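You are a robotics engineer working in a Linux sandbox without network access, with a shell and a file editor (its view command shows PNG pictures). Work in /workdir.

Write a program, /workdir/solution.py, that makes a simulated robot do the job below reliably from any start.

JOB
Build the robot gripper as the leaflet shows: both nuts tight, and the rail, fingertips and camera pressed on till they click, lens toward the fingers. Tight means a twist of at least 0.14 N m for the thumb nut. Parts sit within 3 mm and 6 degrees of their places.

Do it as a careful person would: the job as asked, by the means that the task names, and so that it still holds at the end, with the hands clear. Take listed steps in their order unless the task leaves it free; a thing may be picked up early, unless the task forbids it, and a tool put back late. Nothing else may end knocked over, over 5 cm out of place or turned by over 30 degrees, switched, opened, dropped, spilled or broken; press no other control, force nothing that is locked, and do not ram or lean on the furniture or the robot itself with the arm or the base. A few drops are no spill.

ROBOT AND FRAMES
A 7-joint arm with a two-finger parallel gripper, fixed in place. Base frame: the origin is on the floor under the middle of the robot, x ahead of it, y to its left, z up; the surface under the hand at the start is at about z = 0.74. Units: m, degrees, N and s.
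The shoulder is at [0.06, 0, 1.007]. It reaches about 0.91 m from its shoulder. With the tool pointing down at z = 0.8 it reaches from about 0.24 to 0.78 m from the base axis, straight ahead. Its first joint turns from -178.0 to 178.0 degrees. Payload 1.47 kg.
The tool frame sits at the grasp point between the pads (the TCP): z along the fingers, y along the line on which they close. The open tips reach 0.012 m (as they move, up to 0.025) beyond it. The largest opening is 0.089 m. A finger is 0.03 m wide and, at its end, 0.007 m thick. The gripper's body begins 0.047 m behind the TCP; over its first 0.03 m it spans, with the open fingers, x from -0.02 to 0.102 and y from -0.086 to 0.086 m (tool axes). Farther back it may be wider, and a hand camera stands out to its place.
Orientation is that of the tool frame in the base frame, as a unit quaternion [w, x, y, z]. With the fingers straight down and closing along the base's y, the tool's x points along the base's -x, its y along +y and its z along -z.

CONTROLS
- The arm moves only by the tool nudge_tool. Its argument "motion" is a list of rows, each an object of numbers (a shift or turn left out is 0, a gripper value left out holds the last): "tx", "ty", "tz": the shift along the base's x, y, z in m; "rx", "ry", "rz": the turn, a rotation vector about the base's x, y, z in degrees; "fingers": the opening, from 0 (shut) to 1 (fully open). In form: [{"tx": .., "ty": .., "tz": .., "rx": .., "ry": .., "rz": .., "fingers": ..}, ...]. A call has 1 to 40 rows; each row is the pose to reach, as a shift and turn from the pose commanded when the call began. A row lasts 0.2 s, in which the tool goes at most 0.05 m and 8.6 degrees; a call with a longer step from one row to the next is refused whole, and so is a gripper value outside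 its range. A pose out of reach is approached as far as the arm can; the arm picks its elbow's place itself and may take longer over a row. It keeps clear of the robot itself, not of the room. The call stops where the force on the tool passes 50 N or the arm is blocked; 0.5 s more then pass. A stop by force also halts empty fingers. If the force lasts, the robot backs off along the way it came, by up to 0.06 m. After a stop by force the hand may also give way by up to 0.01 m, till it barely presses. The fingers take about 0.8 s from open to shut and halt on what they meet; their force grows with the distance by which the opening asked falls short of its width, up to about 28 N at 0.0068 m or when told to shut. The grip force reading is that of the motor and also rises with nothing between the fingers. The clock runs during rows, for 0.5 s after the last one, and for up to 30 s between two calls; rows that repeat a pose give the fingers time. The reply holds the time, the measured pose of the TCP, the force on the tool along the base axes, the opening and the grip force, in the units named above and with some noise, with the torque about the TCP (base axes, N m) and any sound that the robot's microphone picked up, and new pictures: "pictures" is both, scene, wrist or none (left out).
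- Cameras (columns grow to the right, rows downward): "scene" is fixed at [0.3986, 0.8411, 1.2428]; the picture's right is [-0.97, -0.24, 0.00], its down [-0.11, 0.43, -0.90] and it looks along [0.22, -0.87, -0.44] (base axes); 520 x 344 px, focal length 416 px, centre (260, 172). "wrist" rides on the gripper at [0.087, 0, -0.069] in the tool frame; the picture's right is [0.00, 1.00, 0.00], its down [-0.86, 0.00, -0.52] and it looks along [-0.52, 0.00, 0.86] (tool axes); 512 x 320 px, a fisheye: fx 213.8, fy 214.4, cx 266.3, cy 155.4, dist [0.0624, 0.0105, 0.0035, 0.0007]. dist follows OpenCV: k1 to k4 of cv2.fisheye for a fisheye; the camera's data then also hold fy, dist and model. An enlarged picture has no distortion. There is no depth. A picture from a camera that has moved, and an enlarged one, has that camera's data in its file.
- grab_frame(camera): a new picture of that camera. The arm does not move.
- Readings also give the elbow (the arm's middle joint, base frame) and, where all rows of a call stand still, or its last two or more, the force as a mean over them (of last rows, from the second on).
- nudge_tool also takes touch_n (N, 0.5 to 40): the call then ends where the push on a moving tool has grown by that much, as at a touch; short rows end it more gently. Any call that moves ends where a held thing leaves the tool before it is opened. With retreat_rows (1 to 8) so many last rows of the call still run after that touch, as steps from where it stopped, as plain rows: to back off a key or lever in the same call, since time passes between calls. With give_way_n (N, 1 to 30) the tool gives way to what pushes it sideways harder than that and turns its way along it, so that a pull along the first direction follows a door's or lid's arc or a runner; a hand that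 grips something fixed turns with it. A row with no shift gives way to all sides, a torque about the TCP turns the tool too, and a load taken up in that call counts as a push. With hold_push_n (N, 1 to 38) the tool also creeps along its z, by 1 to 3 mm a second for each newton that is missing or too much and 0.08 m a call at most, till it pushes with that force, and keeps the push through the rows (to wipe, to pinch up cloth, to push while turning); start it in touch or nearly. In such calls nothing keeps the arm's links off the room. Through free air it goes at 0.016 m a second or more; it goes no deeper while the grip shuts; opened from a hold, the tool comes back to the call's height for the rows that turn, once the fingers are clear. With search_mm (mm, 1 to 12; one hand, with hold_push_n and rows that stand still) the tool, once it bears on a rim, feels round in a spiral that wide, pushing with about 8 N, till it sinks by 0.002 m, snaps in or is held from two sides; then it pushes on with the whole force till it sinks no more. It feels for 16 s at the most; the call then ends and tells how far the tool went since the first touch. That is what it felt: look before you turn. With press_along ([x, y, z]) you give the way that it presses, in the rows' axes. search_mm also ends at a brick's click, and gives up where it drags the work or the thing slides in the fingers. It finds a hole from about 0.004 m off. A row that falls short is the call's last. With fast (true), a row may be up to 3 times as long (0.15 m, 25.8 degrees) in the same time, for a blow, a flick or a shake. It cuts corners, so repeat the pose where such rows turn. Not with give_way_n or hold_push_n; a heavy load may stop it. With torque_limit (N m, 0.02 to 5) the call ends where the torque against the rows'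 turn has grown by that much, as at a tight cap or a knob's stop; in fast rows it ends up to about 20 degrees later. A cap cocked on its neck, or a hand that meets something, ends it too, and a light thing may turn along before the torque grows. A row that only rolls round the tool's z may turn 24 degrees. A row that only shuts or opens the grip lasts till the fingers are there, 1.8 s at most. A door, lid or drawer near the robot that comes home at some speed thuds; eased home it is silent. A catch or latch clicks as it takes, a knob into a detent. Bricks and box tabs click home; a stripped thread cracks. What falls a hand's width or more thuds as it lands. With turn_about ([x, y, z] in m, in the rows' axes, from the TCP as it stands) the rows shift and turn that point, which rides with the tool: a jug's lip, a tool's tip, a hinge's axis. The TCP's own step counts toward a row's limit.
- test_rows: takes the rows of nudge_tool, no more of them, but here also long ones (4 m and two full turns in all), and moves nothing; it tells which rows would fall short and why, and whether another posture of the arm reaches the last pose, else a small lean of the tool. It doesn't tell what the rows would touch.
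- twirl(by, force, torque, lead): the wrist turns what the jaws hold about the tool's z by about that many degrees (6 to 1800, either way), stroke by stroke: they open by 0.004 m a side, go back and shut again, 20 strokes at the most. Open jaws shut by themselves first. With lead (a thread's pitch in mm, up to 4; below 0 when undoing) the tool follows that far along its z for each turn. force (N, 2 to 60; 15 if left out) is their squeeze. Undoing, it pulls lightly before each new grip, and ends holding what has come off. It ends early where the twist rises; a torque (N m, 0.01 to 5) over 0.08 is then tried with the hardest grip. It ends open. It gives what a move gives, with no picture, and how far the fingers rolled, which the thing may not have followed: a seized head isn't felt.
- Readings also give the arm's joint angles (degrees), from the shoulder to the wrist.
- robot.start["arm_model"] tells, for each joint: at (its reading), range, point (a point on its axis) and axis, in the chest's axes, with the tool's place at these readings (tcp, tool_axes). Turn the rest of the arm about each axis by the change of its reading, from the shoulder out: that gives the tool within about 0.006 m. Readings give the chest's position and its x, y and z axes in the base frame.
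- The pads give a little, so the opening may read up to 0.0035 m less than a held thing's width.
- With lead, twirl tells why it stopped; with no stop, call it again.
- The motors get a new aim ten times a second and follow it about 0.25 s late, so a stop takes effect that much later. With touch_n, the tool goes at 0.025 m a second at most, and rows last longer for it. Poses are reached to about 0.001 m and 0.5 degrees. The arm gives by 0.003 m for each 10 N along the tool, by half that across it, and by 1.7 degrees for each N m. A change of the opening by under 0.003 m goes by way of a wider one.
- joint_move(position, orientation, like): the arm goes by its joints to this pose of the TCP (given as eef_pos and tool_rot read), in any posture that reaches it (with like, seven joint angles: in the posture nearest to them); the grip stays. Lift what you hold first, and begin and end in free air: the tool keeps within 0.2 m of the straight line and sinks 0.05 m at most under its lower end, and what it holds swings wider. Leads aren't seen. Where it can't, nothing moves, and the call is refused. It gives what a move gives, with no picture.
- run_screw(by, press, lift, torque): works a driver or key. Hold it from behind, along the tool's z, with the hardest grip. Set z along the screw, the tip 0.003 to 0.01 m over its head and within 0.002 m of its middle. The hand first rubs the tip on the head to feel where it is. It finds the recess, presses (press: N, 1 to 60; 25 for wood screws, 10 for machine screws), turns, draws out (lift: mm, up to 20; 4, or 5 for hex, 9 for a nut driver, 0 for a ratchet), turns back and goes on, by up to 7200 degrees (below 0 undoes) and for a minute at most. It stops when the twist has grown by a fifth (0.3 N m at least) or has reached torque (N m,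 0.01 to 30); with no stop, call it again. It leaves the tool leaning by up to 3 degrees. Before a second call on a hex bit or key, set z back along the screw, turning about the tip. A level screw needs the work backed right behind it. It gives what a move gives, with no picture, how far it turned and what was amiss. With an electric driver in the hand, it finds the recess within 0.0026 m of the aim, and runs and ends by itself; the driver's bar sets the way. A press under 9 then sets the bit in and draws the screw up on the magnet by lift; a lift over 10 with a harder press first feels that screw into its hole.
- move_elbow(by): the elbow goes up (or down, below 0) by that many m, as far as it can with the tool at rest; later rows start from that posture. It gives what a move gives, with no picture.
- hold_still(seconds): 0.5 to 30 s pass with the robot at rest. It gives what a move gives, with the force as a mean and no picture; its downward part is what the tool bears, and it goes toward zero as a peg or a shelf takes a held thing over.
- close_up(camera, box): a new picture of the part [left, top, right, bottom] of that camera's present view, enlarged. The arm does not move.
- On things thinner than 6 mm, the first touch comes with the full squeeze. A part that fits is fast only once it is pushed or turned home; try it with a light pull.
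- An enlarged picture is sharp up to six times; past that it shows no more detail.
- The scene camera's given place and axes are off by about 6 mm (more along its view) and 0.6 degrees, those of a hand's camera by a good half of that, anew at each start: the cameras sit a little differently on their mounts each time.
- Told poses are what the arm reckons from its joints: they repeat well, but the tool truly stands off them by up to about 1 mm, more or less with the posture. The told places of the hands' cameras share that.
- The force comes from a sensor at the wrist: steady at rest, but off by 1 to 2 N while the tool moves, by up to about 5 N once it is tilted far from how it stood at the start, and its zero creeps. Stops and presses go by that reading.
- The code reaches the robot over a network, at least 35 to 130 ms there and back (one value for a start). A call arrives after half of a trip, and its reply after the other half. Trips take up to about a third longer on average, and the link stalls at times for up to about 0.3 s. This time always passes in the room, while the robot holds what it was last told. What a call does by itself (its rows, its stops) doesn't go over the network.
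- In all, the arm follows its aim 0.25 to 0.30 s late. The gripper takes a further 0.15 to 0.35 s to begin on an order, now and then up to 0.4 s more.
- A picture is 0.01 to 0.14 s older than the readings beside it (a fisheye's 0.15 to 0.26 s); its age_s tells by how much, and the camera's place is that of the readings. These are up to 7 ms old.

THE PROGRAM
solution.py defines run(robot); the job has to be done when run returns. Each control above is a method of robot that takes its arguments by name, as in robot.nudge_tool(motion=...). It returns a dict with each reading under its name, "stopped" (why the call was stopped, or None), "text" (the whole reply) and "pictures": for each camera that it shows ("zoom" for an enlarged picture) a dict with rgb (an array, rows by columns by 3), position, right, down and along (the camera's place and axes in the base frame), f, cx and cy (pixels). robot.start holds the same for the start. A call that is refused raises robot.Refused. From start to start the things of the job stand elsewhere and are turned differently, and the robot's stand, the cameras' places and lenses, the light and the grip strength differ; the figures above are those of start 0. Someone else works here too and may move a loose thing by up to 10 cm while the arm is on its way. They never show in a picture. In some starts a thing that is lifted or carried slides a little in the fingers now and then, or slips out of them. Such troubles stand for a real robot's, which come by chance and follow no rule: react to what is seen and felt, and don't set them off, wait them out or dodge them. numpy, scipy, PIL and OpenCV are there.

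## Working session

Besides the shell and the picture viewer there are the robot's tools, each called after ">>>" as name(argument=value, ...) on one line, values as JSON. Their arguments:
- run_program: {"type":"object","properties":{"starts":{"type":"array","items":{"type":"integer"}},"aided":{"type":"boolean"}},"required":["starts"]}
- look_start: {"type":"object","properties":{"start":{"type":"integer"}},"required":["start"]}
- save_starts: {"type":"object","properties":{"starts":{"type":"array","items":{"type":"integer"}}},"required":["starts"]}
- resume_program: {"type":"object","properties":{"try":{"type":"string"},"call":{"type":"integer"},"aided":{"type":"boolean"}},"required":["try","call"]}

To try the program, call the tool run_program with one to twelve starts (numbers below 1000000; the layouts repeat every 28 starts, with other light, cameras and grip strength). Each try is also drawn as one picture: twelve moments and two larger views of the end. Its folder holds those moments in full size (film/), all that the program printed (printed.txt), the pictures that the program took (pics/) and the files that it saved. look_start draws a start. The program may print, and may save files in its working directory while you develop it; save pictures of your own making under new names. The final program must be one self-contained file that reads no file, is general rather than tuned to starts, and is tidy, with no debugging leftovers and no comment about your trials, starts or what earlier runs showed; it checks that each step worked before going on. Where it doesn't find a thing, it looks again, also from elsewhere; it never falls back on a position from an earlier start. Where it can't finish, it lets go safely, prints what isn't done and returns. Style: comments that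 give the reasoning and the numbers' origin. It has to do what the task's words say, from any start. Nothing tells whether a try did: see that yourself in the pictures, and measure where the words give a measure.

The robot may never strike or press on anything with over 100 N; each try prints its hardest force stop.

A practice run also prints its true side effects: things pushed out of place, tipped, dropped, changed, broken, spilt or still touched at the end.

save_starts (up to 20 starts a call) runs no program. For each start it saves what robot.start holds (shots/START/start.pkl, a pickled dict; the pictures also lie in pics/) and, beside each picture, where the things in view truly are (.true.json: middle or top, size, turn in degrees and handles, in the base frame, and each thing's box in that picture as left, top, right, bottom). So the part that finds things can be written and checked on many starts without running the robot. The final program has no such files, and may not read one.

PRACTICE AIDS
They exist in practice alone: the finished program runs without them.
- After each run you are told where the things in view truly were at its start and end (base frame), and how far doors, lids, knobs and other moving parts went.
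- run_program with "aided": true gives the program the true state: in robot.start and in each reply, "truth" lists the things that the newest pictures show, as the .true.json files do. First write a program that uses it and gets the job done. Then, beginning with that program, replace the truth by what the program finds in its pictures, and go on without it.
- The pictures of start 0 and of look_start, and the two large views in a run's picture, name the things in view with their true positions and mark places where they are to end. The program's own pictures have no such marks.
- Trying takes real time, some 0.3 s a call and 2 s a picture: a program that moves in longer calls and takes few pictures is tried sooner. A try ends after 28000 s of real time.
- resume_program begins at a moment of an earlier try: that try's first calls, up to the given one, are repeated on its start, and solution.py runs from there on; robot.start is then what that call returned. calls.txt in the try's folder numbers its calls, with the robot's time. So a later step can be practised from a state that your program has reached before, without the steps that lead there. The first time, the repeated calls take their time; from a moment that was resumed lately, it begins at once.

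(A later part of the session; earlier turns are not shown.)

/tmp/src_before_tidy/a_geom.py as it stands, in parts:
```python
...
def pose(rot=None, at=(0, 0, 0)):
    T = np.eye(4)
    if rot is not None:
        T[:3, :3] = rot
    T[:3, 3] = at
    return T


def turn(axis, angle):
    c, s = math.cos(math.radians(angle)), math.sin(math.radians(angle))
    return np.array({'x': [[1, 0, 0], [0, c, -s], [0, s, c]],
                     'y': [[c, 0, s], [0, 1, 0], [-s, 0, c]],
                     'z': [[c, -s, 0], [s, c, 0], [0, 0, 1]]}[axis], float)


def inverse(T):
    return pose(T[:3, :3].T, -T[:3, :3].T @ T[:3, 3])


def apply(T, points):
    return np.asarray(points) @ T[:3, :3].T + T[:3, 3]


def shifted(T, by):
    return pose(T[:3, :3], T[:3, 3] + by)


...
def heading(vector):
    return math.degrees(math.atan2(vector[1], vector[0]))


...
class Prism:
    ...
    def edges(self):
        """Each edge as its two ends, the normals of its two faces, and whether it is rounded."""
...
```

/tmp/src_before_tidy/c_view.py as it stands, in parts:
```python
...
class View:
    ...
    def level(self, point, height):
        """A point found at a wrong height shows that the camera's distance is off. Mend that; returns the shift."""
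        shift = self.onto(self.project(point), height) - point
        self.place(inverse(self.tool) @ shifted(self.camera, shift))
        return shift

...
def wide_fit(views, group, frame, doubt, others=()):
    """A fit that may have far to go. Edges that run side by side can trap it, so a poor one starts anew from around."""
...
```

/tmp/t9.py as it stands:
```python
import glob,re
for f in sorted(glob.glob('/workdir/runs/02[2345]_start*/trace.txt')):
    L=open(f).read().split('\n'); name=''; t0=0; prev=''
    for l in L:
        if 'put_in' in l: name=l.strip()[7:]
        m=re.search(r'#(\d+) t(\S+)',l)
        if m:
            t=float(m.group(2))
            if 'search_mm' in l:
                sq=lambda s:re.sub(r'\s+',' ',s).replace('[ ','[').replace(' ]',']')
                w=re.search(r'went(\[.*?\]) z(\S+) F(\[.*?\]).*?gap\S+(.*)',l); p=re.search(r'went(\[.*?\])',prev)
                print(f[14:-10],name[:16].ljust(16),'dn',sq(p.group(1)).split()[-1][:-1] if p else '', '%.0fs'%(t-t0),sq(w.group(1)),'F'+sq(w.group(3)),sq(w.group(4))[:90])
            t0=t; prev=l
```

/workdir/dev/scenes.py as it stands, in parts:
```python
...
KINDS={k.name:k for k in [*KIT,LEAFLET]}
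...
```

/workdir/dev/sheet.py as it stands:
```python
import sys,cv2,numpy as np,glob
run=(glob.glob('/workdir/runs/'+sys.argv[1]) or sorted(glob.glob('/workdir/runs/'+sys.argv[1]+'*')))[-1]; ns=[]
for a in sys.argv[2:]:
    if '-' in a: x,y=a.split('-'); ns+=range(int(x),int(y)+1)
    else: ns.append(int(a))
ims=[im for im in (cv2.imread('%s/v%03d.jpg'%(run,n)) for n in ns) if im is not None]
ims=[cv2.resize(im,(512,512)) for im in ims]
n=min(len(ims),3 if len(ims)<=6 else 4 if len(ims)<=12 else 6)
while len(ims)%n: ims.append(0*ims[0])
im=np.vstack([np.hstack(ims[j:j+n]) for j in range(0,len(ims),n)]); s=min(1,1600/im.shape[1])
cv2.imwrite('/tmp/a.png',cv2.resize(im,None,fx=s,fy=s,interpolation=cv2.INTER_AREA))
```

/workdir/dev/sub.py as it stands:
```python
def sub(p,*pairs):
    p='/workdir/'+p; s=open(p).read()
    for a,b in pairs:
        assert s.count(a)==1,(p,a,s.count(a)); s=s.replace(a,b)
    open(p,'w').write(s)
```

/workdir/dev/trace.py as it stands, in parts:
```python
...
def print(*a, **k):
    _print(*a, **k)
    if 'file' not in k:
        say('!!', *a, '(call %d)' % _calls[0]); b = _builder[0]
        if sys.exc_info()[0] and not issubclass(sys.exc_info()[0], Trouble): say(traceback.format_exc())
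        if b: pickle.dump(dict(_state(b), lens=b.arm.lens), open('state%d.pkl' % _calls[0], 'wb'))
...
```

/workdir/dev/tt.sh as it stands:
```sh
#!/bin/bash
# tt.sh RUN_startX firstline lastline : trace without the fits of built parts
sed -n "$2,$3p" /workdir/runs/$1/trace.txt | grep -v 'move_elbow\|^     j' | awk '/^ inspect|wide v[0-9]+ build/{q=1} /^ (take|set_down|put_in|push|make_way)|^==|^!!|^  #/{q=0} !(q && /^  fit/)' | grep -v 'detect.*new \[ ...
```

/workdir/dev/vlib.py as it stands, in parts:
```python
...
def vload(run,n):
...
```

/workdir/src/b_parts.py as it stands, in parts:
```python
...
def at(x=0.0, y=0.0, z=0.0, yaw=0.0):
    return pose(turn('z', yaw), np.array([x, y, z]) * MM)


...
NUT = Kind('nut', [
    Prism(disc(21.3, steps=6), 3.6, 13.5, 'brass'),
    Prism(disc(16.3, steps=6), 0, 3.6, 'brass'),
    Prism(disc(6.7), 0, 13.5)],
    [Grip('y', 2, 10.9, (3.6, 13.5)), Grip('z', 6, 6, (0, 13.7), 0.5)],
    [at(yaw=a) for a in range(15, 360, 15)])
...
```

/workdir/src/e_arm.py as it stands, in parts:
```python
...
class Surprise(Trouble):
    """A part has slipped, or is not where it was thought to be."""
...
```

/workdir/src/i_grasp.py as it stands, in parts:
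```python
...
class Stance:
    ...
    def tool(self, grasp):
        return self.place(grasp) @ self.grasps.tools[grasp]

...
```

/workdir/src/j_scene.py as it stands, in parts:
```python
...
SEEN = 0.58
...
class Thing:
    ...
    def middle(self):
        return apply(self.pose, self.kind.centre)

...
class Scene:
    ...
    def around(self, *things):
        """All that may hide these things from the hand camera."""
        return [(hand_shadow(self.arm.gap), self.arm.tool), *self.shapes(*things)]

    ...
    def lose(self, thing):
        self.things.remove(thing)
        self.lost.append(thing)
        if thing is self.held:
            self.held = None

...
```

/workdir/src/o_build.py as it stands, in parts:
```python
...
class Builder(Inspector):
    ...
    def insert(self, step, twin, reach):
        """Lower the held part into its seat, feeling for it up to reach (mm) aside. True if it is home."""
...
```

```bash
cd /workdir && n=$(grep -n '^== first link' runs/027_start153/trace.txt | head -1 | cut -d: -f1); W=190 dev/tt.sh 027_start153 $((n+18)) $((n+85)) | cut -c1-190; python dev/sheet.py 027_start144 56 63 72 79; grep -n "def take" -A48 src/m_work.py
```

```text
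 fit v54 crank: share 0.97 n177 d[0 -0.2 -0] r[0 0 -0.4]
 fit v54 slider: share 0.87 n32 d[-1.4 1 0] r[0 0 0.9]
 fit v54 slider: share 0.00 n0 d[0 0 0] r[0 0 0]
 fit v54 slider: share 0.00 n0 d[0 0 0] r[0 0 0]
 fit v54 link: share 1.00 n74 d[-0.4 0.1 0.2] r[0 0.4 0.1]
 wide v54 link: share 1.00 n73 d[-1.2 0.1 1.2] r[0 -0.6 0.1]
 fit v54 slider: share 0.88 n34 d[-0.1 0.2 -0] r[0 0 0.6]
 fit v54 crank: share 0.97 n179 d[0 0 -0] r[0 0 0]
 #168 t590 2r d[0.1 0.6 -17.8] -> went[-1.3 0.1 -18.3] z858.5 F[0 -0.3 -0.3] gap12.8
 wide v55 build: share 0.88 n404 d[0.1 -0.6 0.7] r[0 0 -0.1]
 wide v55 link: share 1.00 n74 d[-0.7 0 0.9] r[-0.1 -0.9 0]
 #170 t591 1r d[-0.5 -0.2 -3.7] -> went[0.1 0.2 -2.6] z855.9 F[0.1 -0.2 -0.1] gap12.8
 #171 t595 17r d[0 -0.1 -20.2] touch_n=4 -> went[0.6 -0.1 -16.8] z839.1 F[-0.2 -0.1 0.6] gap12.8 STOP row 17: touch
 #172 t596 1r d[0 0 0] f0.24 -> went[0.1 0 -0.1] z839.0 F[0 -0.1 0] gap22.0
 #173 t597 3r d[0.2 0.1 34.9] -> went[-0.2 0.2 35.6] z874.6 F[0 -0.1 0] gap22.0
 inspect first link
 wide v56 build: share 0.76 n601 d[-1.1 0.3 0.8] r[0 0 0.1]
== second link try 0 (call 174) cpu 30
 take link cost4.3 w13 lean10 tcp[-10.58 0 29.23]
 #175 t602 20r d[131.4 -385.8 -50.8] f0.25 -> went[130.9 -386.1 -51.5] z823.1 F[0.1 -0.2 0.2] gap22.0
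 wide v57 link: share 0.99 n120 d[1.5 -0.6 0] r[0 0 0.2]
 #177 t606 14r d[5 -6.4 -54.1] touch_n=4 -> went[5.4 -6.6 -53.4] z769.7 F[0.1 -0.2 0.2] gap22.0
 #178 t607 1r d[0 0 0] f0.00 -> went[-0.2 0.1 -0.4] z769.3 F[0 -0.4 0] gap12.8
 put_in second link 
 #179 t612 20r d[-159.4 452.3 109.8] -> went[-159.3 452.3 109.5] z878.8 F[0.1 -0.3 0] gap12.8
 wide v58 build: share 0.74 n389 d[-0.1 0.3 0.9] r[0 0 0.3]
 wide v58 link: share 1.00 n78 d[-0.4 0 0.9] r[-0.1 -1.2 0.3]
 #181 t613 2r d[0.1 0.9 -17.8] -> went[0.6 1.1 -18.2] z860.6 F[0 -0.1 -0.1] gap12.8
 wide v59 build: share 0.91 n427 d[0.5 -0.8 -0] r[0 0 -0]
 wide v59 link: share 1.00 n78 d[0.3 0 -0.5] r[0.1 -0.3 -0.1]
 #183 t614 2r d[-0.9 -0.4 -3.9] -> went[-1 -0.6 -3.4] z857.2 F[0.1 -0.1 -0.1] gap12.8
 #184 t618 17r d[0 0.1 -20] touch_n=4 -> went[-0.1 0.2 -15.4] z841.8 F[-0.2 -0.4 0.4] gap12.8 STOP row 15: touch
 #185 t620 1r d[0 0 0] f0.24 -> went[0.1 0.1 0] z841.8 F[-0.1 -0.3 0.1] gap22.0
 #186 t621 3r d[1.2 6.6 34.4] -> went[1 6.3 33.9] z875.7 F[0 -0.2 -0.3] gap22.0
 inspect second link
 wide v60 build: share 0.89 n686 d[0.2 0 0.3] r[0 0 -0]
== first finger try 0 (call 187) cpu 31
 take finger cost18.7 w8 lean0 tcp[-13 17.97 86.5]
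 #189 t627 14r d[59.5 -470 -53] f0.19 -> went[59.7 -470 -52.9] z823.0 F[-0.2 -0.5 0] gap16.8
 wide v61 finger: share 0.90 n132 d[0.1 -1.6 -0] r[0 0 -0.3]
 #191 t631 14r d[-1.9 0 -55] touch_n=4 -> went[-1.7 0.4 -54.7] z768.3 F[0.1 -0.4 0.2] gap16.8
 #192 t632 1r d[0 0 0] f0.00 -> went[0 0.1 -0.4] z767.9 F[0 -0.2 0] gap8.0
 set_down 
36:    def take(self, move):
37-        arm, thing = self.arm, move.thing
38-        tool = self.approach(thing, move.tool, move.opening)
39-        arm.grip(0)
40-        # The pads give, so the gap may read up to 3.5 mm less than the width.
41-        if not -0.004 < arm.gap - move.width < 0.002:
42-            self.back_out(move.opening)
43-            raise Trouble(f'the fingers did not close on the {thing.kind.name}')
44-        # The pads centre the part and square it up; within their plane it stays as it lay.
45-        off = inverse(arm.tool) @ tool
46-        thing.hold = pose(turn('y', math.degrees(rotvec(off[:3, :3])[1])), off[:3, 3] * (1, 0, 1)) @ move.hold
47-        thing.width, thing.sag, self.scene.held = arm.gap, SLIDE, thing
48-        aside = way_out(self.scene, thing)
49-        if aside is not None:
50-            arm.creep([raised(arm.tool, 2), raised(shifted(arm.tool, aside), 2)], 5, 2)
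51-        # What stands in a slot or socket comes out straight up, and slowly.
52-        sunk = -self.scene.relief().above(thing.corners, 1)
53-        if sunk > 0.003 and arm.creep([shifted(arm.tool, (min(sunk, 0.03) + 0.003) * UP)], 15):
54-            self.scene.check_hold()
55-            self.let_go()
56-            raise Trouble(f'the {thing.kind.name} is stuck')
57-        self.scene.check_hold()
58-
59-    def held_corners(self):
60-        held = self.scene.held
61-        return apply(self.arm.tool @ held.hold, held.kind.corners)
62-
63-    def measure_hold(self, view):
64-        """See how the part sits in the fingers.
65-
66-        One picture tells its distance only to 1 or 2 mm, so its depth in the fingers is left as the arm found it,
67-        unless the edges show a slide. An upright hand takes a part truly to 0.5 mm, so there only a slide counts
68-        that shows across the line of sight.
69-        """
70-        arm, thing = self.arm, self.scene.held
71-        others = self.scene.around(thing)
72-        frame, group = arm.tool @ at(z=tip_reach(arm.gap) / MM - 8), [(thing.kind, thing.pose)]
73-        firm = fit([view], group, frame, (1, 0.2, 0.1, 0.2, 0.6, 0.3), (3, *FINE), others)
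74-        loose = (3, 0.2, 3, 0.4, 6, 0.6)
75-        slid = wide_fit([view], group, frame, loose, others)
76-        if slid.share < 0.8:
77-            # A long slide is beyond that fit's reach. It goes down along the pads.
78-            drop = pose(at=-SLIDE * MM * unit(UP - frame[2, 1] * frame[:3, 1]))
79-            low = wide_fit([view], [(thing.kind, drop @ thing.pose)], frame, loose, others)
80-            if low.share > slid.share + 0.15:
81-                slid = low._replace(motion=low.motion @ drop)
82-        differ = np.linalg.norm(apply(firm.motion, thing.corners) - apply(slid.motion, thing.corners), axis=1).mean()
83-        margin = -0.01 if differ > 1.8 * MM and slid.borne > 45 else 0.1
84-        across = np.cross(apply(slid.motion, thing.corners) - thing.corners, unit(thing.corners - view.eye))
```

View /tmp/a.png

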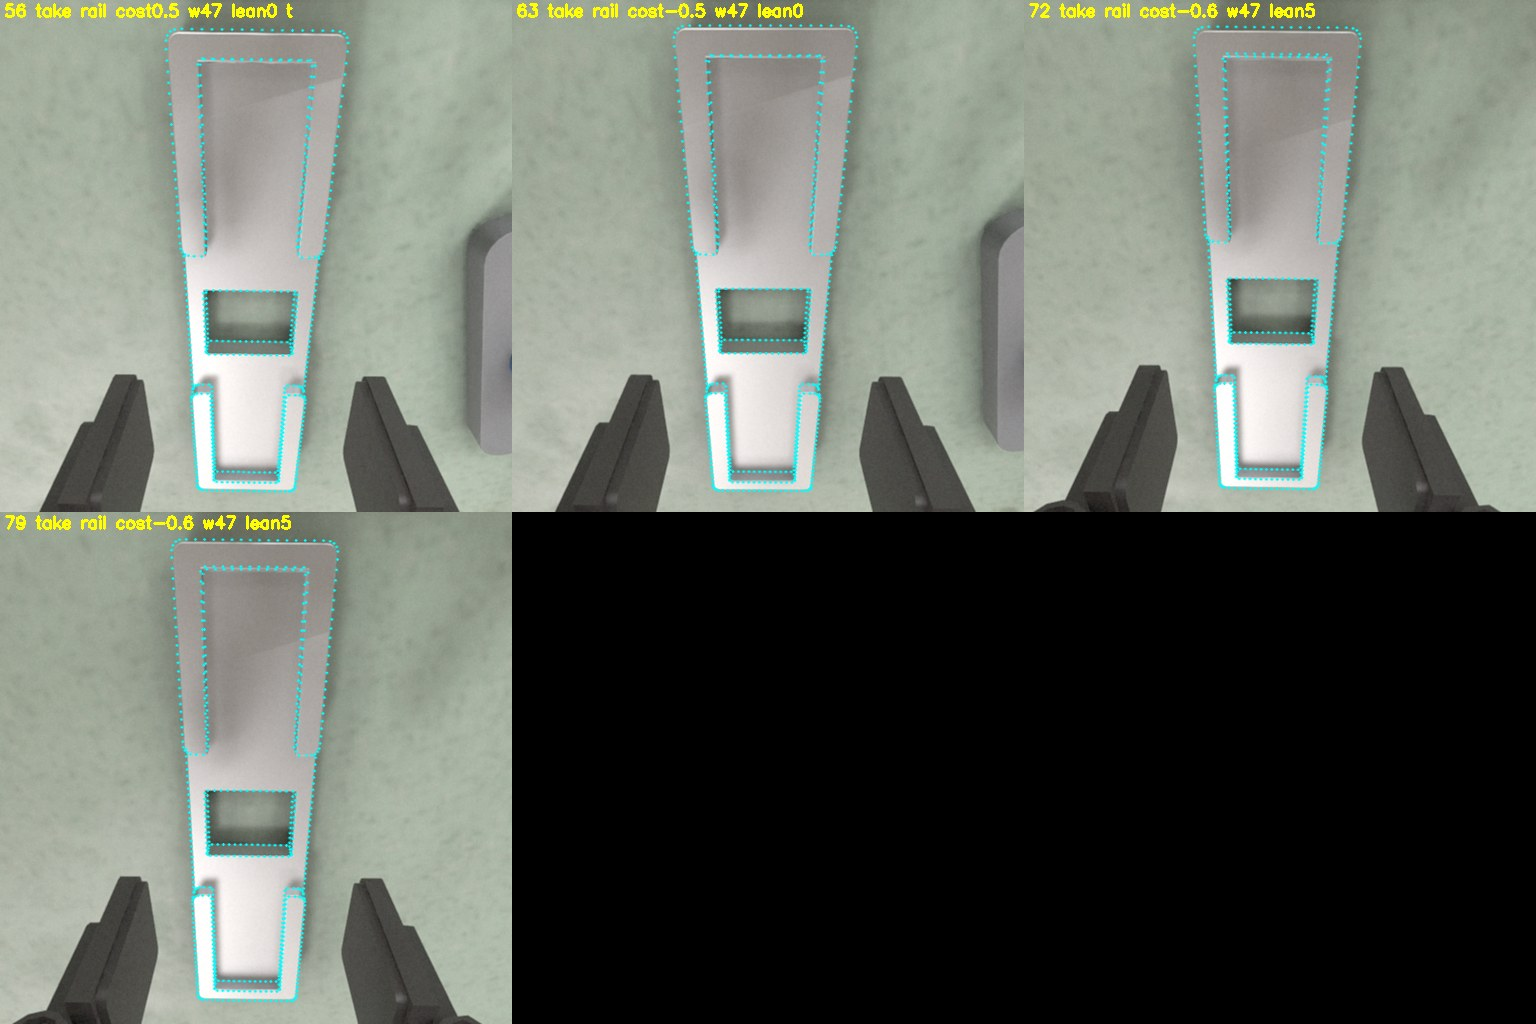

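```bash
cd /workdir && sed -n 1,35p src/m_work.py; sed -n 84,146p src/m_work.py; grep -n "def level" -A10 src/c_view.py; grep -n "^def wide_fit" -A22 src/c_view.py; grep -n "^FLAT\|^TILTED\|^SEEN\|^FINE" src/*.py
```

```text
# ---------------------------------------------------------------------------
# Taking parts and setting them down
# ---------------------------------------------------------------------------

# How much lower (mm) a carried part may hang: if it slides unnoticed, and once its hold is in doubt.
SLIDE, SWING = 12, 40


class Handler:
    """Moves single parts about the table."""

    def __init__(self, robot):
        self.arm = Arm(robot)
        self.scene = Scene(self.arm, robot.start['pictures'])

    def approach(self, thing, tool, gap):
        """Hover, see where the part truly is, and bring the fingers to it. Returns the tool's pose aimed at."""
        arm, planned = self.arm, thing.pose
        self.scene.travel(tool @ at(z=-HOVER), gap)
        self.scene.locate(thing)
        if apart(thing.kind, planned, thing.pose) > 0.005 or angle_between(planned, thing.pose) > 6:
            raise Surprise(f'the {thing.kind.name} lies otherwise than it seemed')
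        tool = thing.pose @ inverse(planned) @ tool
        arm.creep([tool @ at(z=-40), tool], 4, 4)
        if math.dist(arm.tool[:3, 3], tool[:3, 3]) > 0.002:
            self.back_out(gap)
            raise Trouble(f'the fingers stopped short of the {thing.kind.name}')
        return tool

    def back_out(self, gap):
        self.arm.grip(gap)
        self.arm.follow([self.arm.tool @ at(z=-35)], pace=0.5)

        across = np.cross(apply(slid.motion, thing.corners) - thing.corners, unit(thing.corners - view.eye))
        shown = lean_of(arm.tool) > 15 or np.linalg.norm(across, axis=1).mean() > MM
        result = slid if shown and slid.share > firm.share + margin else firm
        if max(firm.share, slid.share) < SEEN:
            raise Trouble(f'the {thing.kind.name} does not sit in the fingers as it should')
        thing.hold = inverse(arm.tool) @ result.motion @ thing.pose

    def let_go(self):
        thing = self.scene.held
        thing.pose, self.scene.held = self.arm.tool @ thing.hold, None
        self.back_out(thing.width + PLAY)

    def set_down(self, place, brace=None, look=True):
        """Put the held part on the table. One that is to be braced comes down 5 mm short and is slid to its wall."""
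        scene, arm, thing = self.scene, self.arm, self.scene.held
        short = np.zeros(3) if brace is None else 0.005 * brace
        place = shifted(place, -short)
        tool, width = place @ inverse(thing.hold), round(thing.width, 3)
        scene.travel(raised(tool, 12 + thing.sag - min(0, scene.relief().spare(tool[None], width, width)[0]) / MM))
        if look:
            self.measure_hold(arm.look(self.held_corners(), 130))
            tool = place @ inverse(thing.hold)
        if not arm.creep([pose(tool[:3, :3], (*tool[:2, 3], arm.aim[2])), raised(tool, 3)], 3, 2):
            arm.creep([raised(tool, -15)], 2, 0.6)
        scene.check_hold()
        if look and arm.tool[2, 3] - tool[2, 3] > 0.006:
            scene.blocked.append(np.r_[place[:2, 3], TABLE_Z])
            raise Trouble(f'the {thing.kind.name} met something where it was to be set down')
        if brace is not None:
            arm.creep([raised(arm.tool, 1), raised(shifted(arm.tool, 1.7 * short), 1)], 2, 0.5)
            arm.creep([raised(arm.tool, -5)], 2, 0.5)
        self.let_go()
        thing.pose, thing.doubt, thing.staged = shifted(place, short), LEVEL if brace is None else PROPPED, True
        if not look:
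            scene.lose(thing)

    def put_aside(self):
        """Free the hand after some trouble. If the part's hold is in doubt, it is set down by touch and sought anew."""
        scene = self.scene
        scene.held.sag = SWING
        try:
            self.set_down(plan_rest(scene, scene.held))
        except Trouble as trouble:
            print(f'While setting a part down: {trouble}.')
            if scene.held:
                self.set_down(plan_rest(scene, scene.held), look=False)

    def push(self, push):
        """Slide a part along with the shut fingers. It may turn or tumble as it goes, so it is then sought anew."""
        arm, thing = self.arm, push.thing
        # Should the part need another push, this one wasn't good enough.
        self.scene.failed[thing.kind].append(inverse(thing.pose) @ push.tool)
        tool = self.approach(thing, push.tool, 0)
        if push.on_top:
            # The arm gives 0.3 mm a newton, so 1.5 mm past the touch it bears with about 5 N.
            arm.creep([raised(tool, -11)], 2, 0.6)
            tool = raised(arm.tool, -1.5)
            arm.follow([tool], pace=0.05)
        arm.creep([shifted(tool, push.way)], 10 if push.on_top else 5, 2.5)
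        thing.pose = shifted(thing.pose, arm.tool[:3, 3] - tool[:3, 3])
        self.scene.lose(thing)
        clear = raised(arm.tool, 3) if push.on_top else shifted(arm.tool, -0.003 * unit(push.way))
        arm.follow([clear, clear @ at(z=-40), raised(clear @ at(z=-40), 50)], pace=0.4)
32:    def level(self, point, height):
33-        """A point found at a wrong height shows that the camera's distance is off. Mend that; returns the shift."""
34-        shift = self.onto(self.project(point), height) - point
35-        self.place(inverse(self.tool) @ shifted(self.camera, shift))
36-        return shift
37-
38-    def project(self, points):
39-        local = (points - self.eye) @ self.camera[:3, :3]
40-        depth = np.maximum(local[..., 2:], 0.01)
41-        return local[..., :2] / depth * self.f + self.middle
42-
175:def wide_fit(views, group, frame, doubt, others=()):
176-    """A fit that may have far to go. Edges that run side by side can trap it, so a poor one starts anew from around."""
177-    reaches = (max(3, 1.2 * max(doubt[:3])), 3, *FINE)
178-    best = fit(views, group, frame, doubt, reaches, others)
179-    for step in np.vstack([np.diag(doubt), -np.diag(doubt)]):
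180-        if best.share < 0.88 and np.abs(step).max() >= 2:
181-            start = frame @ twisted(np.eye(4), 1.5 * step * UNITS, np.zeros(3)) @ inverse(frame)
182-            result = fit(views, [(solid, start @ T) for solid, T in group], start @ frame, doubt, reaches, others)
183-            if result.share > best.share + 0.04 and result.borne > best.borne:
184-                best = result._replace(motion=result.motion @ start)
185-    return best
src/c_view.py:138:FINE = (2, 1.2, 0.8, 0.5, 0.5)
src/j_scene.py:15:SEEN = 0.58
```

```bash
cd /workdir && grep -n "def locate" -A28 src/j_scene.py; grep -n "^LEVEL\|^PROPPED\|TILTED =" src/*.py; grep -n "LEVEL, \|TILTED," src/j_scene.py | head -4; cat dev/vlib.py | head -30; cat > /tmp/t10.py <<'E'
import glob,re,collections,numpy as np
S=collections.defaultdict(list)
for f in sorted(glob.glob('/workdir/runs/02[2347]_start*/trace.txt')):
    L=open(f).read().split('\n'); on=False
    for l in L:
        if l.startswith(' take '): on=True; continue
        m=re.match(r'  wide v(\d+) (\w+): share (\S+) n(\d+)',l)
        if on and m: S[m.group(2)].append((float(m.group(3)),f[14:-10],m.group(1))); on=False
for k,v in S.items():
    v=sorted(v); print(k,len(v),'median %.2f'%np.median([x[0] for x in v]),' '.join('%.2f(%s v%s)'%(a,b[:3]+'_'+b[9:],c) for a,b,c in v[:7] if a<.72))
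E
python /tmp/t10.py
```

```text
143:    def locate(self, thing):
144-        """Measure a loose thing's pose from where the hand hovers. If it isn't there, it counts as lost."""
145-        kind = thing.kind
146-        view = self.arm.look(thing.corners, 130)
147-        longest = np.argmax((kind.high - kind.low) * np.linalg.norm(thing.pose[:2, :3], axis=0))
148-        frame = pose(turn('z', heading(thing.pose[:3, longest])), thing.middle)
149-        doubt = (*thing.doubt[:5], 0.02 if kind is NUT and abs(thing.pose[2, 2]) > 0.99 else thing.doubt[5])
150-        starts = [thing.pose, *(kind.flipped(thing.pose) if thing.strayed else ())]
151-        fits = [wide_fit([view], [(kind, T)], frame, doubt, self.around(thing)) for T in starts]
152-        # A part that is the other way round has to explain clearly more edges.
153-        best = np.argmax([result.evidence + 4 * (k == 0) for k, result in enumerate(fits)])
154-        if fits[best].share < SEEN:
155-            self.lose(thing)
156-            raise Surprise(f'the {kind.name} is not where it was')
157-        thing.pose = fits[best].motion @ starts[best]
158-
159-    def lose(self, thing):
160-        self.things.remove(thing)
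161-        self.lost.append(thing)
162-        if thing is self.held:
163-            self.held = None
164-
165-    def scan(self, view):
166-        return Scan(view, self.green, self.arm.gap)
167-
168-    def floor(self, point):
169-        """The height at which a loose part would lie here: on the table, the foot or the rack."""
170-        for thing in self.of(FOOT) + self.of(RACK):
171-            plate = thing.kind.prisms[0]
src/j_scene.py:19:LEVEL, PROPPED, TILTED = (4, 4, 0.02, 0.02, 0.02, 5), (3, 3, 0.02, 2, 2, 3), (2, 2, 1.5, 3, 3, 4)
19:LEVEL, PROPPED, TILTED = (4, 4, 0.02, 0.02, 0.02, 5), (3, 3, 0.02, 2, 2, 3), (2, 2, 1.5, 3, 3, 4)
272:            thing.pose, thing.doubt, thing.strayed, thing.staged = result.motion, TILTED, False, False
from scenes import *
def vload(run,n):
    d=pickle.load(open((glob.glob(f'/workdir/runs/{run}') or sorted(glob.glob(f'/workdir/runs/{run}*')))[-1]+'/v%03d.pkl'%n,'rb'))
    v=View(d['pic'],d['tcp'],d['mount']); v.gap=d['gap']; v.pic=d['pic']; v.stage=d['stage']; st=d['state']
    th=[]
    for t in st['things']:
        x=Thing(KINDS[t['kind']],t['pose']); vars(x).update(t,kind=x.kind); th.append(x)
    held=th[st['held']] if st['held'] is not None else None
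    if held: held.pose=v.tool@held.hold
    v.things,v.held,v.built,v.green=th,held,{n:th[k] for n,k in st['built'].items()},st['green']
    v.hand=(hand_shadow(v.gap),v.tool)
    return v
housing 56 median 0.96 0.04(024_134 v14) 0.10(022_71 v10) 0.11(027_152 v13) 0.62(023_85 v17)
nut 142 median 0.89 0.02(022_83 v18) 0.05(022_69 v32) 0.14(024_133 v23) 0.26(023_88 v42)
servo 72 median 0.99 0.10(023_104 v40)
rail 69 median 0.87 0.06(027_144 v65) 0.12(022_68 v27) 0.44(022_83 v33) 0.54(023_88 v61) 0.54(027_144 v72) 0.58(023_88 v68) 0.58(027_144 v56)
crank 54 median 0.95 0.01(024_127 v39) 0.44(023_90 v108)
slider 110 median 0.95 0.03(022_77 v37) 0.06(023_90 v125)
link 111 median 0.98 
finger 181 median 0.92 0.10(023_86 v72) 0.16(027_151 v68) 0.25(022_78 v129) 0.69(023_95 v67) 0.69(027_144 v111) 0.71(024_120 v63)
fingertip 135 median 1.00 0.01(023_85 v75) 0.02(023_100 v70) 0.06(027_154 v74) 0.12(023_91 v73) 0.13(024_120 v70) 0.54(027_142 v81)
post 103 median 0.97 0.16(023_104 v137) 0.24(023_90 v168) 0.33(022_59 v121) 0.33(022_59 v149) 0.35(022_59 v135) 0.36(022_59 v128) 0.36(022_59 v191)
camera 54 median 0.93 
build 4 median 0.90 
```

```bash
cd /workdir && cat > /tmp/t11.py <<'E'
import sys; sys.path.insert(0,'/workdir/dev')
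from vlib import *
cases=[('022_start83',33,'rail'),('023_start88',61,'rail'),('023_start88',68,'rail'),('027_start144',56,'rail'),('027_start144',72,'rail'),('027_start144',63,'rail'),('027_start144',65,'rail'),('022_start68',27,'rail'),('023_start85',17,'housing'),('023_start90',108,'crank'),('022_start78',129,'finger'),('023_start88',42,'nut'),('027_start142',81,'fingertip'),('023_start95',67,'finger'),('027_start144',111,'finger'),('027_start144',14,'nut'),('027_start153',53,'link')]
for run,n,name in cases:
    v=vload(run,n); kind=KINDS[name]
    thing=min((t for t in v.things if t.kind is kind and not t.built),key=lambda t:math.dist(t.middle,v.tool[:3,3]))
    others=[(t.kind,t.pose) for t in v.things if t is not thing]+[v.hand]
    longest = np.argmax((kind.high - kind.low) * np.linalg.norm(thing.pose[:2, :3], axis=0))
    frame = pose(turn('z', heading(thing.pose[:3, longest])), thing.middle)
    doubt = (*thing.doubt[:5], 0.02 if kind is NUT else thing.doubt[5])
    a=wide_fit([v],[(kind,thing.pose)],frame,doubt,others)
    out=f'{run} v{n} {name} dz{doubt[2]}: fixed {a.share:.2f} n{a.borne:.0f} {np.round((apply(a.motion,thing.middle)-thing.middle)*1e3,1)}'
    for dz in (0.5,):
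        v=vload(run,n)
        b=wide_fit([v],[(kind,thing.pose)],frame,(*doubt[:2],max(dz,doubt[2]),*doubt[3:]),others)
        p=apply(b.motion,thing.middle); s=v.level(p,thing.middle[2])
        out+=f' | {b.share:.2f} n{b.borne:.0f} z{(p-thing.middle)[2]*1e3:.1f} {np.round((p+s-thing.middle)*1e3,1)}'
    print(out)
E
python /tmp/t11.py
```

```text
022_start83 v33 rail dz0.02: fixed 0.44 n127 [-1.5 -0.1  0. ] | 0.57 n163 z1.5 [-4.   0.1  0. ]
023_start88 v61 rail dz0.02: fixed 0.54 n202 [ 0.5 -1.1 -0. ] | 0.91 n340 z-1.4 [ 0.5 -1.1  0. ]
023_start88 v68 rail dz0.02: fixed 0.58 n217 [-0.1 -0.  -0. ] | 0.92 n342 z-1.3 [-0.  -0.1  0. ]
027_start144 v56 rail dz0.02: fixed 0.58 n214 [ 0.2 -0.5 -0. ] | 0.88 n324 z-1.3 [ 0.3 -0.6  0. ]
027_start144 v72 rail dz0.02: fixed 0.54 n200 [ 0.7 -0.5 -0. ] | 0.87 n321 z-1.3 [ 0.7 -0.6  0. ]
027_start144 v63 rail dz0.02: fixed 0.69 n254 [ 1.  -0.1 -0. ] | 0.87 n322 z-1.0 [ 1.1 -0.2  0. ]
027_start144 v65 rail dz0.02: fixed 0.06 n22 [-0.2  0.5  0. ] | 0.06 n22 z0.0 [-0.1  0.5  0. ]
022_start68 v27 rail dz0.02: fixed 0.12 n45 [-0.1  0.4  0. ] | 0.12 n45 z0.0 [-0.1  0.4  0. ]
023_start85 v17 housing dz0.02: fixed 0.62 n278 [-0.9  0.7 -0. ] | 0.98 n438 z-1.8 [-1.   0.8  0. ]
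023_start90 v108 crank dz0.02: fixed 0.44 n81 [ 4.9 -4.9  0. ] | 0.44 n82 z1.1 [ 4.9 -5.   0. ]
022_start78 v129 finger dz1.5: fixed 0.25 n52 [ 0.6 -1.1 -0.8] | 0.25 n52 z-0.8 [ 0.4 -1.   0. ]
023_start88 v42 nut dz0.02: fixed 0.25 n20 [ 3.7  5.3 -0. ] | 0.22 n18 z-0.2 [3.7 5.2 0. ]
027_start142 v81 fingertip dz0.02: fixed 0.54 n60 [-4.6 -2.3  0. ] | 0.57 n63 z-3.1 [-0.9 -0.9  0. ]
023_start95 v67 finger dz0.02: fixed 0.69 n127 [ 0.7 -1.4 -0. ] | 0.78 n142 z-2.3 [ 0.4 -1.5  0. ]
027_start144 v111 finger dz0.02: fixed 0.69 n112 [ 2.7 -1.2 -0. ] | 1.00 n164 z-1.8 [ 3.5 -2.   0. ]
027_start144 v14 nut dz0.02: fixed 0.87 n71 [ 0.3  0.6 -0. ] | 0.86 n71 z-0.2 [0.3 0.6 0. ]
027_start153 v53 link dz0.02: fixed 0.98 n124 [-0.3 -0.5 -0. ] | 0.99 n126 z-0.4 [-0.3 -0.5  0. ]
```

```bash
cd /workdir && cat > /tmp/t12.py <<'E'
import sys,re; sys.path.insert(0,'/workdir/dev')
from vlib import *
from multiprocessing import Pool
cases=[]
for f in sorted(glob.glob('/workdir/runs/02[47]_start*/trace.txt')):
    on=False
    for l in open(f):
        if l.startswith(' take '): on=True; continue
        m=re.match(r'  wide v(\d+) (\w+): share (\S+) n(\d+)',l)
        if on and m:
            on=False
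            if m.group(2)!='build': cases.append((f.split('/')[3],int(m.group(1)),m.group(2)))
def one(c):
    run,n,name=c
    v=vload(run,n); kind=KINDS[name]
    thing=min((t for t in v.things if t.kind is kind and not t.built),key=lambda t:math.dist(t.middle,(v.tool@at(z=55))[:3,3]))
    if thing.doubt[2]>=.5: return None
    others=[(t.kind,t.pose) for t in v.things if t is not thing]+[v.hand]
    longest = np.argmax((kind.high - kind.low) * np.linalg.norm(thing.pose[:2, :3], axis=0))
    frame = pose(turn('z', heading(thing.pose[:3, longest])), thing.middle)
    doubt = (*thing.doubt[:5], 0.02 if kind is NUT else thing.doubt[5])
    a=wide_fit([v],[(kind,thing.pose)],frame,doubt,others)
    b=wide_fit([v],[(kind,thing.pose)],frame,(*doubt[:2],.5,*doubt[3:]),others)
    p=apply(b.motion,thing.middle); s=v.level(p,thing.middle[2])
    return c,a.share,b.share,np.linalg.norm(p+s-apply(a.motion,thing.middle))*1e3,(p-thing.middle)[2]*1e3
with Pool(2) as P: R=[r for r in P.map(one,cases) if r]
print(len(R))
for k in sorted({r[0][2] for r in R}):
    X=np.array([r[1:] for r in R if r[0][2]==k and r[1]>.5]); print(k,len(X),'share min %.2f->%.2f diff med %.2f max %.2f'%(X[:,0].min(),X[:,1].min(),np.median(X[:,2]),X[:,2].max()))
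for r in R:
    if r[3]>.45 or r[2]<r[1]-.05: print(r[0],'%.2f %.2f diff %.1f z %.1f'%r[1:])
E
time python /tmp/t12.py | cut -c1-120 | head -50
```

```text
509
camera 28 share min 0.82->0.88 diff med 0.10 max 0.44
crank 26 share min 0.87->0.89 diff med 0.04 max 0.16
finger 89 share min 0.69->0.78 diff med 0.07 max 1.19
fingertip 57 share min 0.54->0.57 diff med 0.03 max 4.02
housing 27 share min 0.75->0.93 diff med 0.02 max 0.19
link 52 share min 0.93->0.93 diff med 0.02 max 0.17
nut 69 share min 0.71->0.69 diff med 0.01 max 0.18
post 34 share min 0.87->0.88 diff med 0.11 max 0.43
rail 33 share min 0.54->0.82 diff med 0.05 max 0.29
servo 35 share min 0.84->0.84 diff med 0.02 max 0.15
slider 51 share min 0.86->0.89 diff med 0.02 max 0.16
('024_start109', 65, 'finger') 0.95 0.90 diff 0.2 z 1.2
('024_start120', 63, 'finger') 0.71 0.96 diff 0.5 z -1.5
('024_start120', 70, 'fingertip') 0.13 0.07 diff 5.4 z 0.1
('024_start133', 101, 'finger') 0.95 0.99 diff 0.6 z -0.9
('027_start142', 81, 'fingertip') 0.54 0.57 diff 4.0 z -3.1
('027_start144', 111, 'finger') 0.69 1.00 diff 1.2 z -1.8
('027_start146', 85, 'finger') 0.84 0.78 diff 0.4 z -0.1
('027_start150', 78, 'finger') 0.93 0.94 diff 0.9 z 0.7
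('027_start151', 21, 'nut') 0.97 0.84 diff 0.0 z -1.3
('027_start152', 13, 'housing') 0.11 0.11 diff 6.5 z -0.0
('027_start154', 20, 'nut') 0.96 0.89 diff 0.1 z -2.0
real	0m12.924s
user	0m22.534s
sys	0m0.184s
```

```bash
cd /workdir/dev && python - <<'E'
from sub import sub
sub('src/j_scene.py',
("""        fits = [wide_fit([view], [(kind, T)], frame, doubt, self.around(thing)) for T in starts]
        # A part that is the other way round has to explain clearly more edges.
        best = np.argmax([result.evidence + 4 * (k == 0) for k, result in enumerate(fits)])
        if fits[best].share < SEEN:
            self.lose(thing)
            raise Surprise(f'the {kind.name} is not where it was')
        thing.pose = fits[best].motion @ starts[best]
""","""        others = self.around(thing)
        fits = [wide_fit([view], [(kind, T)], frame, doubt, others) for T in starts]
        # A part that is the other way round has to explain clearly more edges.
        best = np.argmax([result.evidence + 4 * (k == 0) for k, result in enumerate(fits)])
        result = fits[best]
        if result.share < 0.75 and doubt[2] < 0.5:
            # The camera's distance may be off by 2 mm, which spoils the fit of a long part at its known height.
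            free = wide_fit([view], [(kind, starts[best])], frame, (*doubt[:2], 0.5, *doubt[3:]), others)
            if free.share > 0.75:
                shift = view.level(apply(free.motion, thing.middle), thing.middle[2])
                result = free._replace(motion=shifted(free.motion, shift))
        if result.share < SEEN:
            self.lose(thing)
            raise Surprise(f'the {kind.name} is not where it was')
        thing.pose = result.motion @ starts[best]
"""))
E
cd ..; n=$(grep -n '^== second slider' runs/027_start153/trace.txt | head -1 | cut -d: -f1); W=190 dev/tt.sh 027_start153 $((n+6)) $((n+42)) | cut -c1-190 | head -22; sed -i 's/02\[2345\]/027/' /tmp/t9.py; python /tmp/t9.py | grep -v fingertip | sort -k2,3 | cut -c1-130
```

```text
 put_in second slider 
 #151 t557 14r d[-4.3 312.6 94.7] -> went[-4.5 312.8 94.3] z873.0 F[-0.1 -0.1 -0.8] gap30.0
 wide v50 build: share 0.97 n136 d[-0.9 -0.7 -1.5] r[0 0 0.1]
 wide v50 slider: share 0.99 n174 d[0.9 0.1 -1.8] r[0.3 0.9 0.3]
 #153 t558 2r d[-0.3 -0.5 -18.1] -> went[0.1 -1 -17.4] z855.6 F[0.2 -0.1 -0.2] gap30.0
 wide v51 build: share 0.98 n118 d[-0.8 0.4 -0.5] r[0 0 0.1]
 wide v51 slider: share 0.96 n173 d[0.9 -0.1 -0.7] r[0.3 -0.1 0.2]
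 #155 t559 2r d[0.4 1.3 -4.3] -> went[0.2 1.4 -5.1] z850.5 F[0 0.1 -0.4] gap30.0
 #156 t561 12r d[0 0 -14.9] touch_n=4 -> went[0.4 0.2 -3.9] z846.6 F[-0.3 -0.2 0.6] gap30.0 STOP row 7: touch
 #157 t563 18r d[-0.4 -0.2 -10.7] touch_n=6 -> went[-0.3 -0.3 -0.7] z845.9 F[-0.2 -0.1 -0.5] gap30.0 STOP row 7: touch
 #158 t573 3r d[0 0 0] push=9 search_mm=3 -> went[-4.4 0.2 -5.4] z840.5 F[-0.5 -0.4 0.4] gap30.0 STOP row 3: SANK {'since': [-0.0045, 0.0001, -0.0002]}
 #159 t574 1r d[0 0 0] f0.44 -> went[0.2 0.1 -0.1] z840.4 F[-0.1 -0.2 -0.1] gap39.2
 #160 t576 3r d[-0.7 0.1 34.9] -> went[-0.4 -0.2 34.5] z874.9 F[0.1 -0.2 -0.2] gap39.2
 inspect second slider
 wide v52 build: share 0.80 n398 d[0 -3.4 0] r[0 0 2.6]
== first link try 0 (call 161) cpu 28
 take link cost1.2 w13 lean0 tcp[6 0 -19.14]
 #162 t580 16r d[-136.2 -276.7 -53.5] f0.25 -> went[-136.3 -276.9 -53.4] z821.5 F[-0.1 0.1 0] gap22.4
 wide v53 link: share 0.98 n124 d[-0.4 -0.4 -0] r[0 0 0.5]
 #164 t584 14r d[-0.3 -0.4 -54.9] touch_n=4 -> went[-0.8 0.1 -54.8] z766.7 F[-0.2 -0.2 0] gap22.4
 #165 t585 1r d[0 0 0] f0.00 -> went[0.1 0.1 0] z766.7 F[-0.1 -0.2 0.1] gap12.8
 put_in first link 
027_start140 crank            dn 0. 5s [-0.2 2.2 -13.1] F[0.3 -0.8 0.9]  STOP row 3: it sank and bears again, or is held from two 
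027_start150 crank            dn 0. 4s [-1.2 -0.7 -12.2] F[-0.7 -0.1 0.2]  STOP row 3: it sank and bears again, or is held from tw
027_start150 first slider     dn 0. 4s [-2.1 -2.8 -9.5] F[-0.3 0.2 1.6]  STOP row 3: it sank and bears again, or is held from two 
027_start151 post             dn -0.3 3s [0. 0. -17.3] F[-0.9 -0.8 0.6]  STOP row 3: it sank and bears again, or is held from two 
027_start152 post             dn -0.3 3s [0.6 0.4 -16.9] F[-0.3 0. -0.2]  STOP row 3: it sank and bears again, or is held from two
027_start141 rail             dn -4.4 5s [0.2 -0.6 -10.2] F[1.1 0.4 -2.8]  STOP row 3: it sank and bears again, or is held from tw
027_start144 rail             dn -5.3 2s [-0.5 0.1 -9.6] F[0.3 0.1 -3.3]  STOP row 3: it sank and bears again, or is held from two
027_start145 rail             dn -4.9 5s [-0.5 -0.6 -10.] F[0.9 0.4 -2.5]  STOP row 3: it sank and bears again, or is held from tw
027_start146 rail             dn -4.2 3s [0.6 0.2 -10.4] F[1. 0.8 -2.5]  STOP row 3: it sank and bears again, or is held from two 
027_start147 rail             dn -3.9 5s [-0.4 -1.1 -10.3] F[0.5 -0.4 -1.8]  STOP row 3: it sank and bears again, or is held from 
027_start151 rail             dn -4.5 2s [0.1 -0.4 -10.6] F[0.4 -0.7 -2.8]  STOP row 3: it sank and bears again, or is held from t
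027_start153 rail             dn -4. 6s [0.1 0.9 -10.4] F[1.2 -0.8 -2.6]  STOP row 3: it sank and bears again, or is held from two
027_start153 second nut       dn 0. 7s [4.3 2.5 -5.1] F[0.1 0. 0.7]  STOP row 3: it sank and bears again, or is held from two side
027_start153 second slider    dn -0.7 10s [-4.4 0.2 -5.4] F[-0.5 -0.4 0.4]  STOP row 3: it sank and bears again, or is held from t
027_start140 servo            dn -0.8 8s [-1.8 -0.5 -28.2] F[0.6 -0.2 1.2]  STOP row 3: it sank and bears again, or is held from t
027_start147 servo            dn -0.7 19s [-1.1 1. -28.] F[-0.9 -3.5 3.1]  {'the tool went since the first touch': [-0.0013, 0.000
```

```bash
cd /workdir && cat > /tmp/t13.py <<'E'
import sys; sys.path.insert(0,'/workdir/dev')
from vlib import *
for n in (50,51,52,54,56):
    v=vload('027_start153',n); F=v.built['foot'].pose
    print(n,'foot',np.round(F[:3,3]*1e3,1),round(heading(F[:3,0]),2),'tcp',np.round(v.tool[:3,3]*1e3,1), 'held',v.held and np.round((inverse(F)@v.held.pose)[:3,3]*1e3,1), {k:(np.round((inverse(F)@t.pose)[:2,3]*1e3,1).tolist(),round(heading((inverse(F)@t.pose)[:3,0]),1)) for k,t in v.built.items() if k in('rail','first slider','second slider')})
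E
python /tmp/t13.py; python dev/sheet.py 027_start153 50 51 52 54; grep -n "#158" runs/027_start153/trace.txt | cut -c1-400
```

```text
50 foot [572.9  58.4 740. ] -91.43 tcp [575.1 130.3 873. ] held [-61.    0.4  94.5] {'rail': ([0.1, 0.6], -0.1), 'first slider': ([60.8, 0.5], -0.2)}
51 foot [572.4  58.5 740. ] -91.29 tcp [575.2 129.3 855.6] held [-60.7   1.3  77.2] {'rail': ([-0.0, 0.6], -0.2), 'first slider': ([60.8, 0.5], -0.2)}
52 foot [572.9  59.  740. ] -91.23 tcp [570.9 130.7 874.9] held None {'rail': ([-0.2, 0.5], -0.2), 'first slider': ([60.8, 0.5], -0.2), 'second slider': ([-61.0, 0.8], 179.8)}
54 foot [572.3  59.1 740. ] -88.62 tcp [586.2  31.6 876.8] held [ 21.9  14.6 117.7] {'rail': ([-0.2, 0.5], -0.2), 'first slider': ([60.8, 0.5], -0.2), 'second slider': ([-61.0, 0.8], -179.6)}
56 foot [572.9  59.4 740. ] -91.08 tcp [585.5  32.  874.6] held None {'rail': ([0.8, 0.1], 1.3), 'first slider': ([59.9, 2.3], 3.2), 'second slider': ([-59.9, -1.0], -178.6)}
269:  #158 t573 3r d[0. 0. 0.] hold_push_n=9 search_mm=3 -> went[-4.4  0.2 -5.4] z840.5 F[-0.5 -0.4  0.4] gap30.0 STOP row 3: it sank and bears again, or is held from two sides {'the tool went since the first touch': [-0.0045, 0.0001, -0.0002]}
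```

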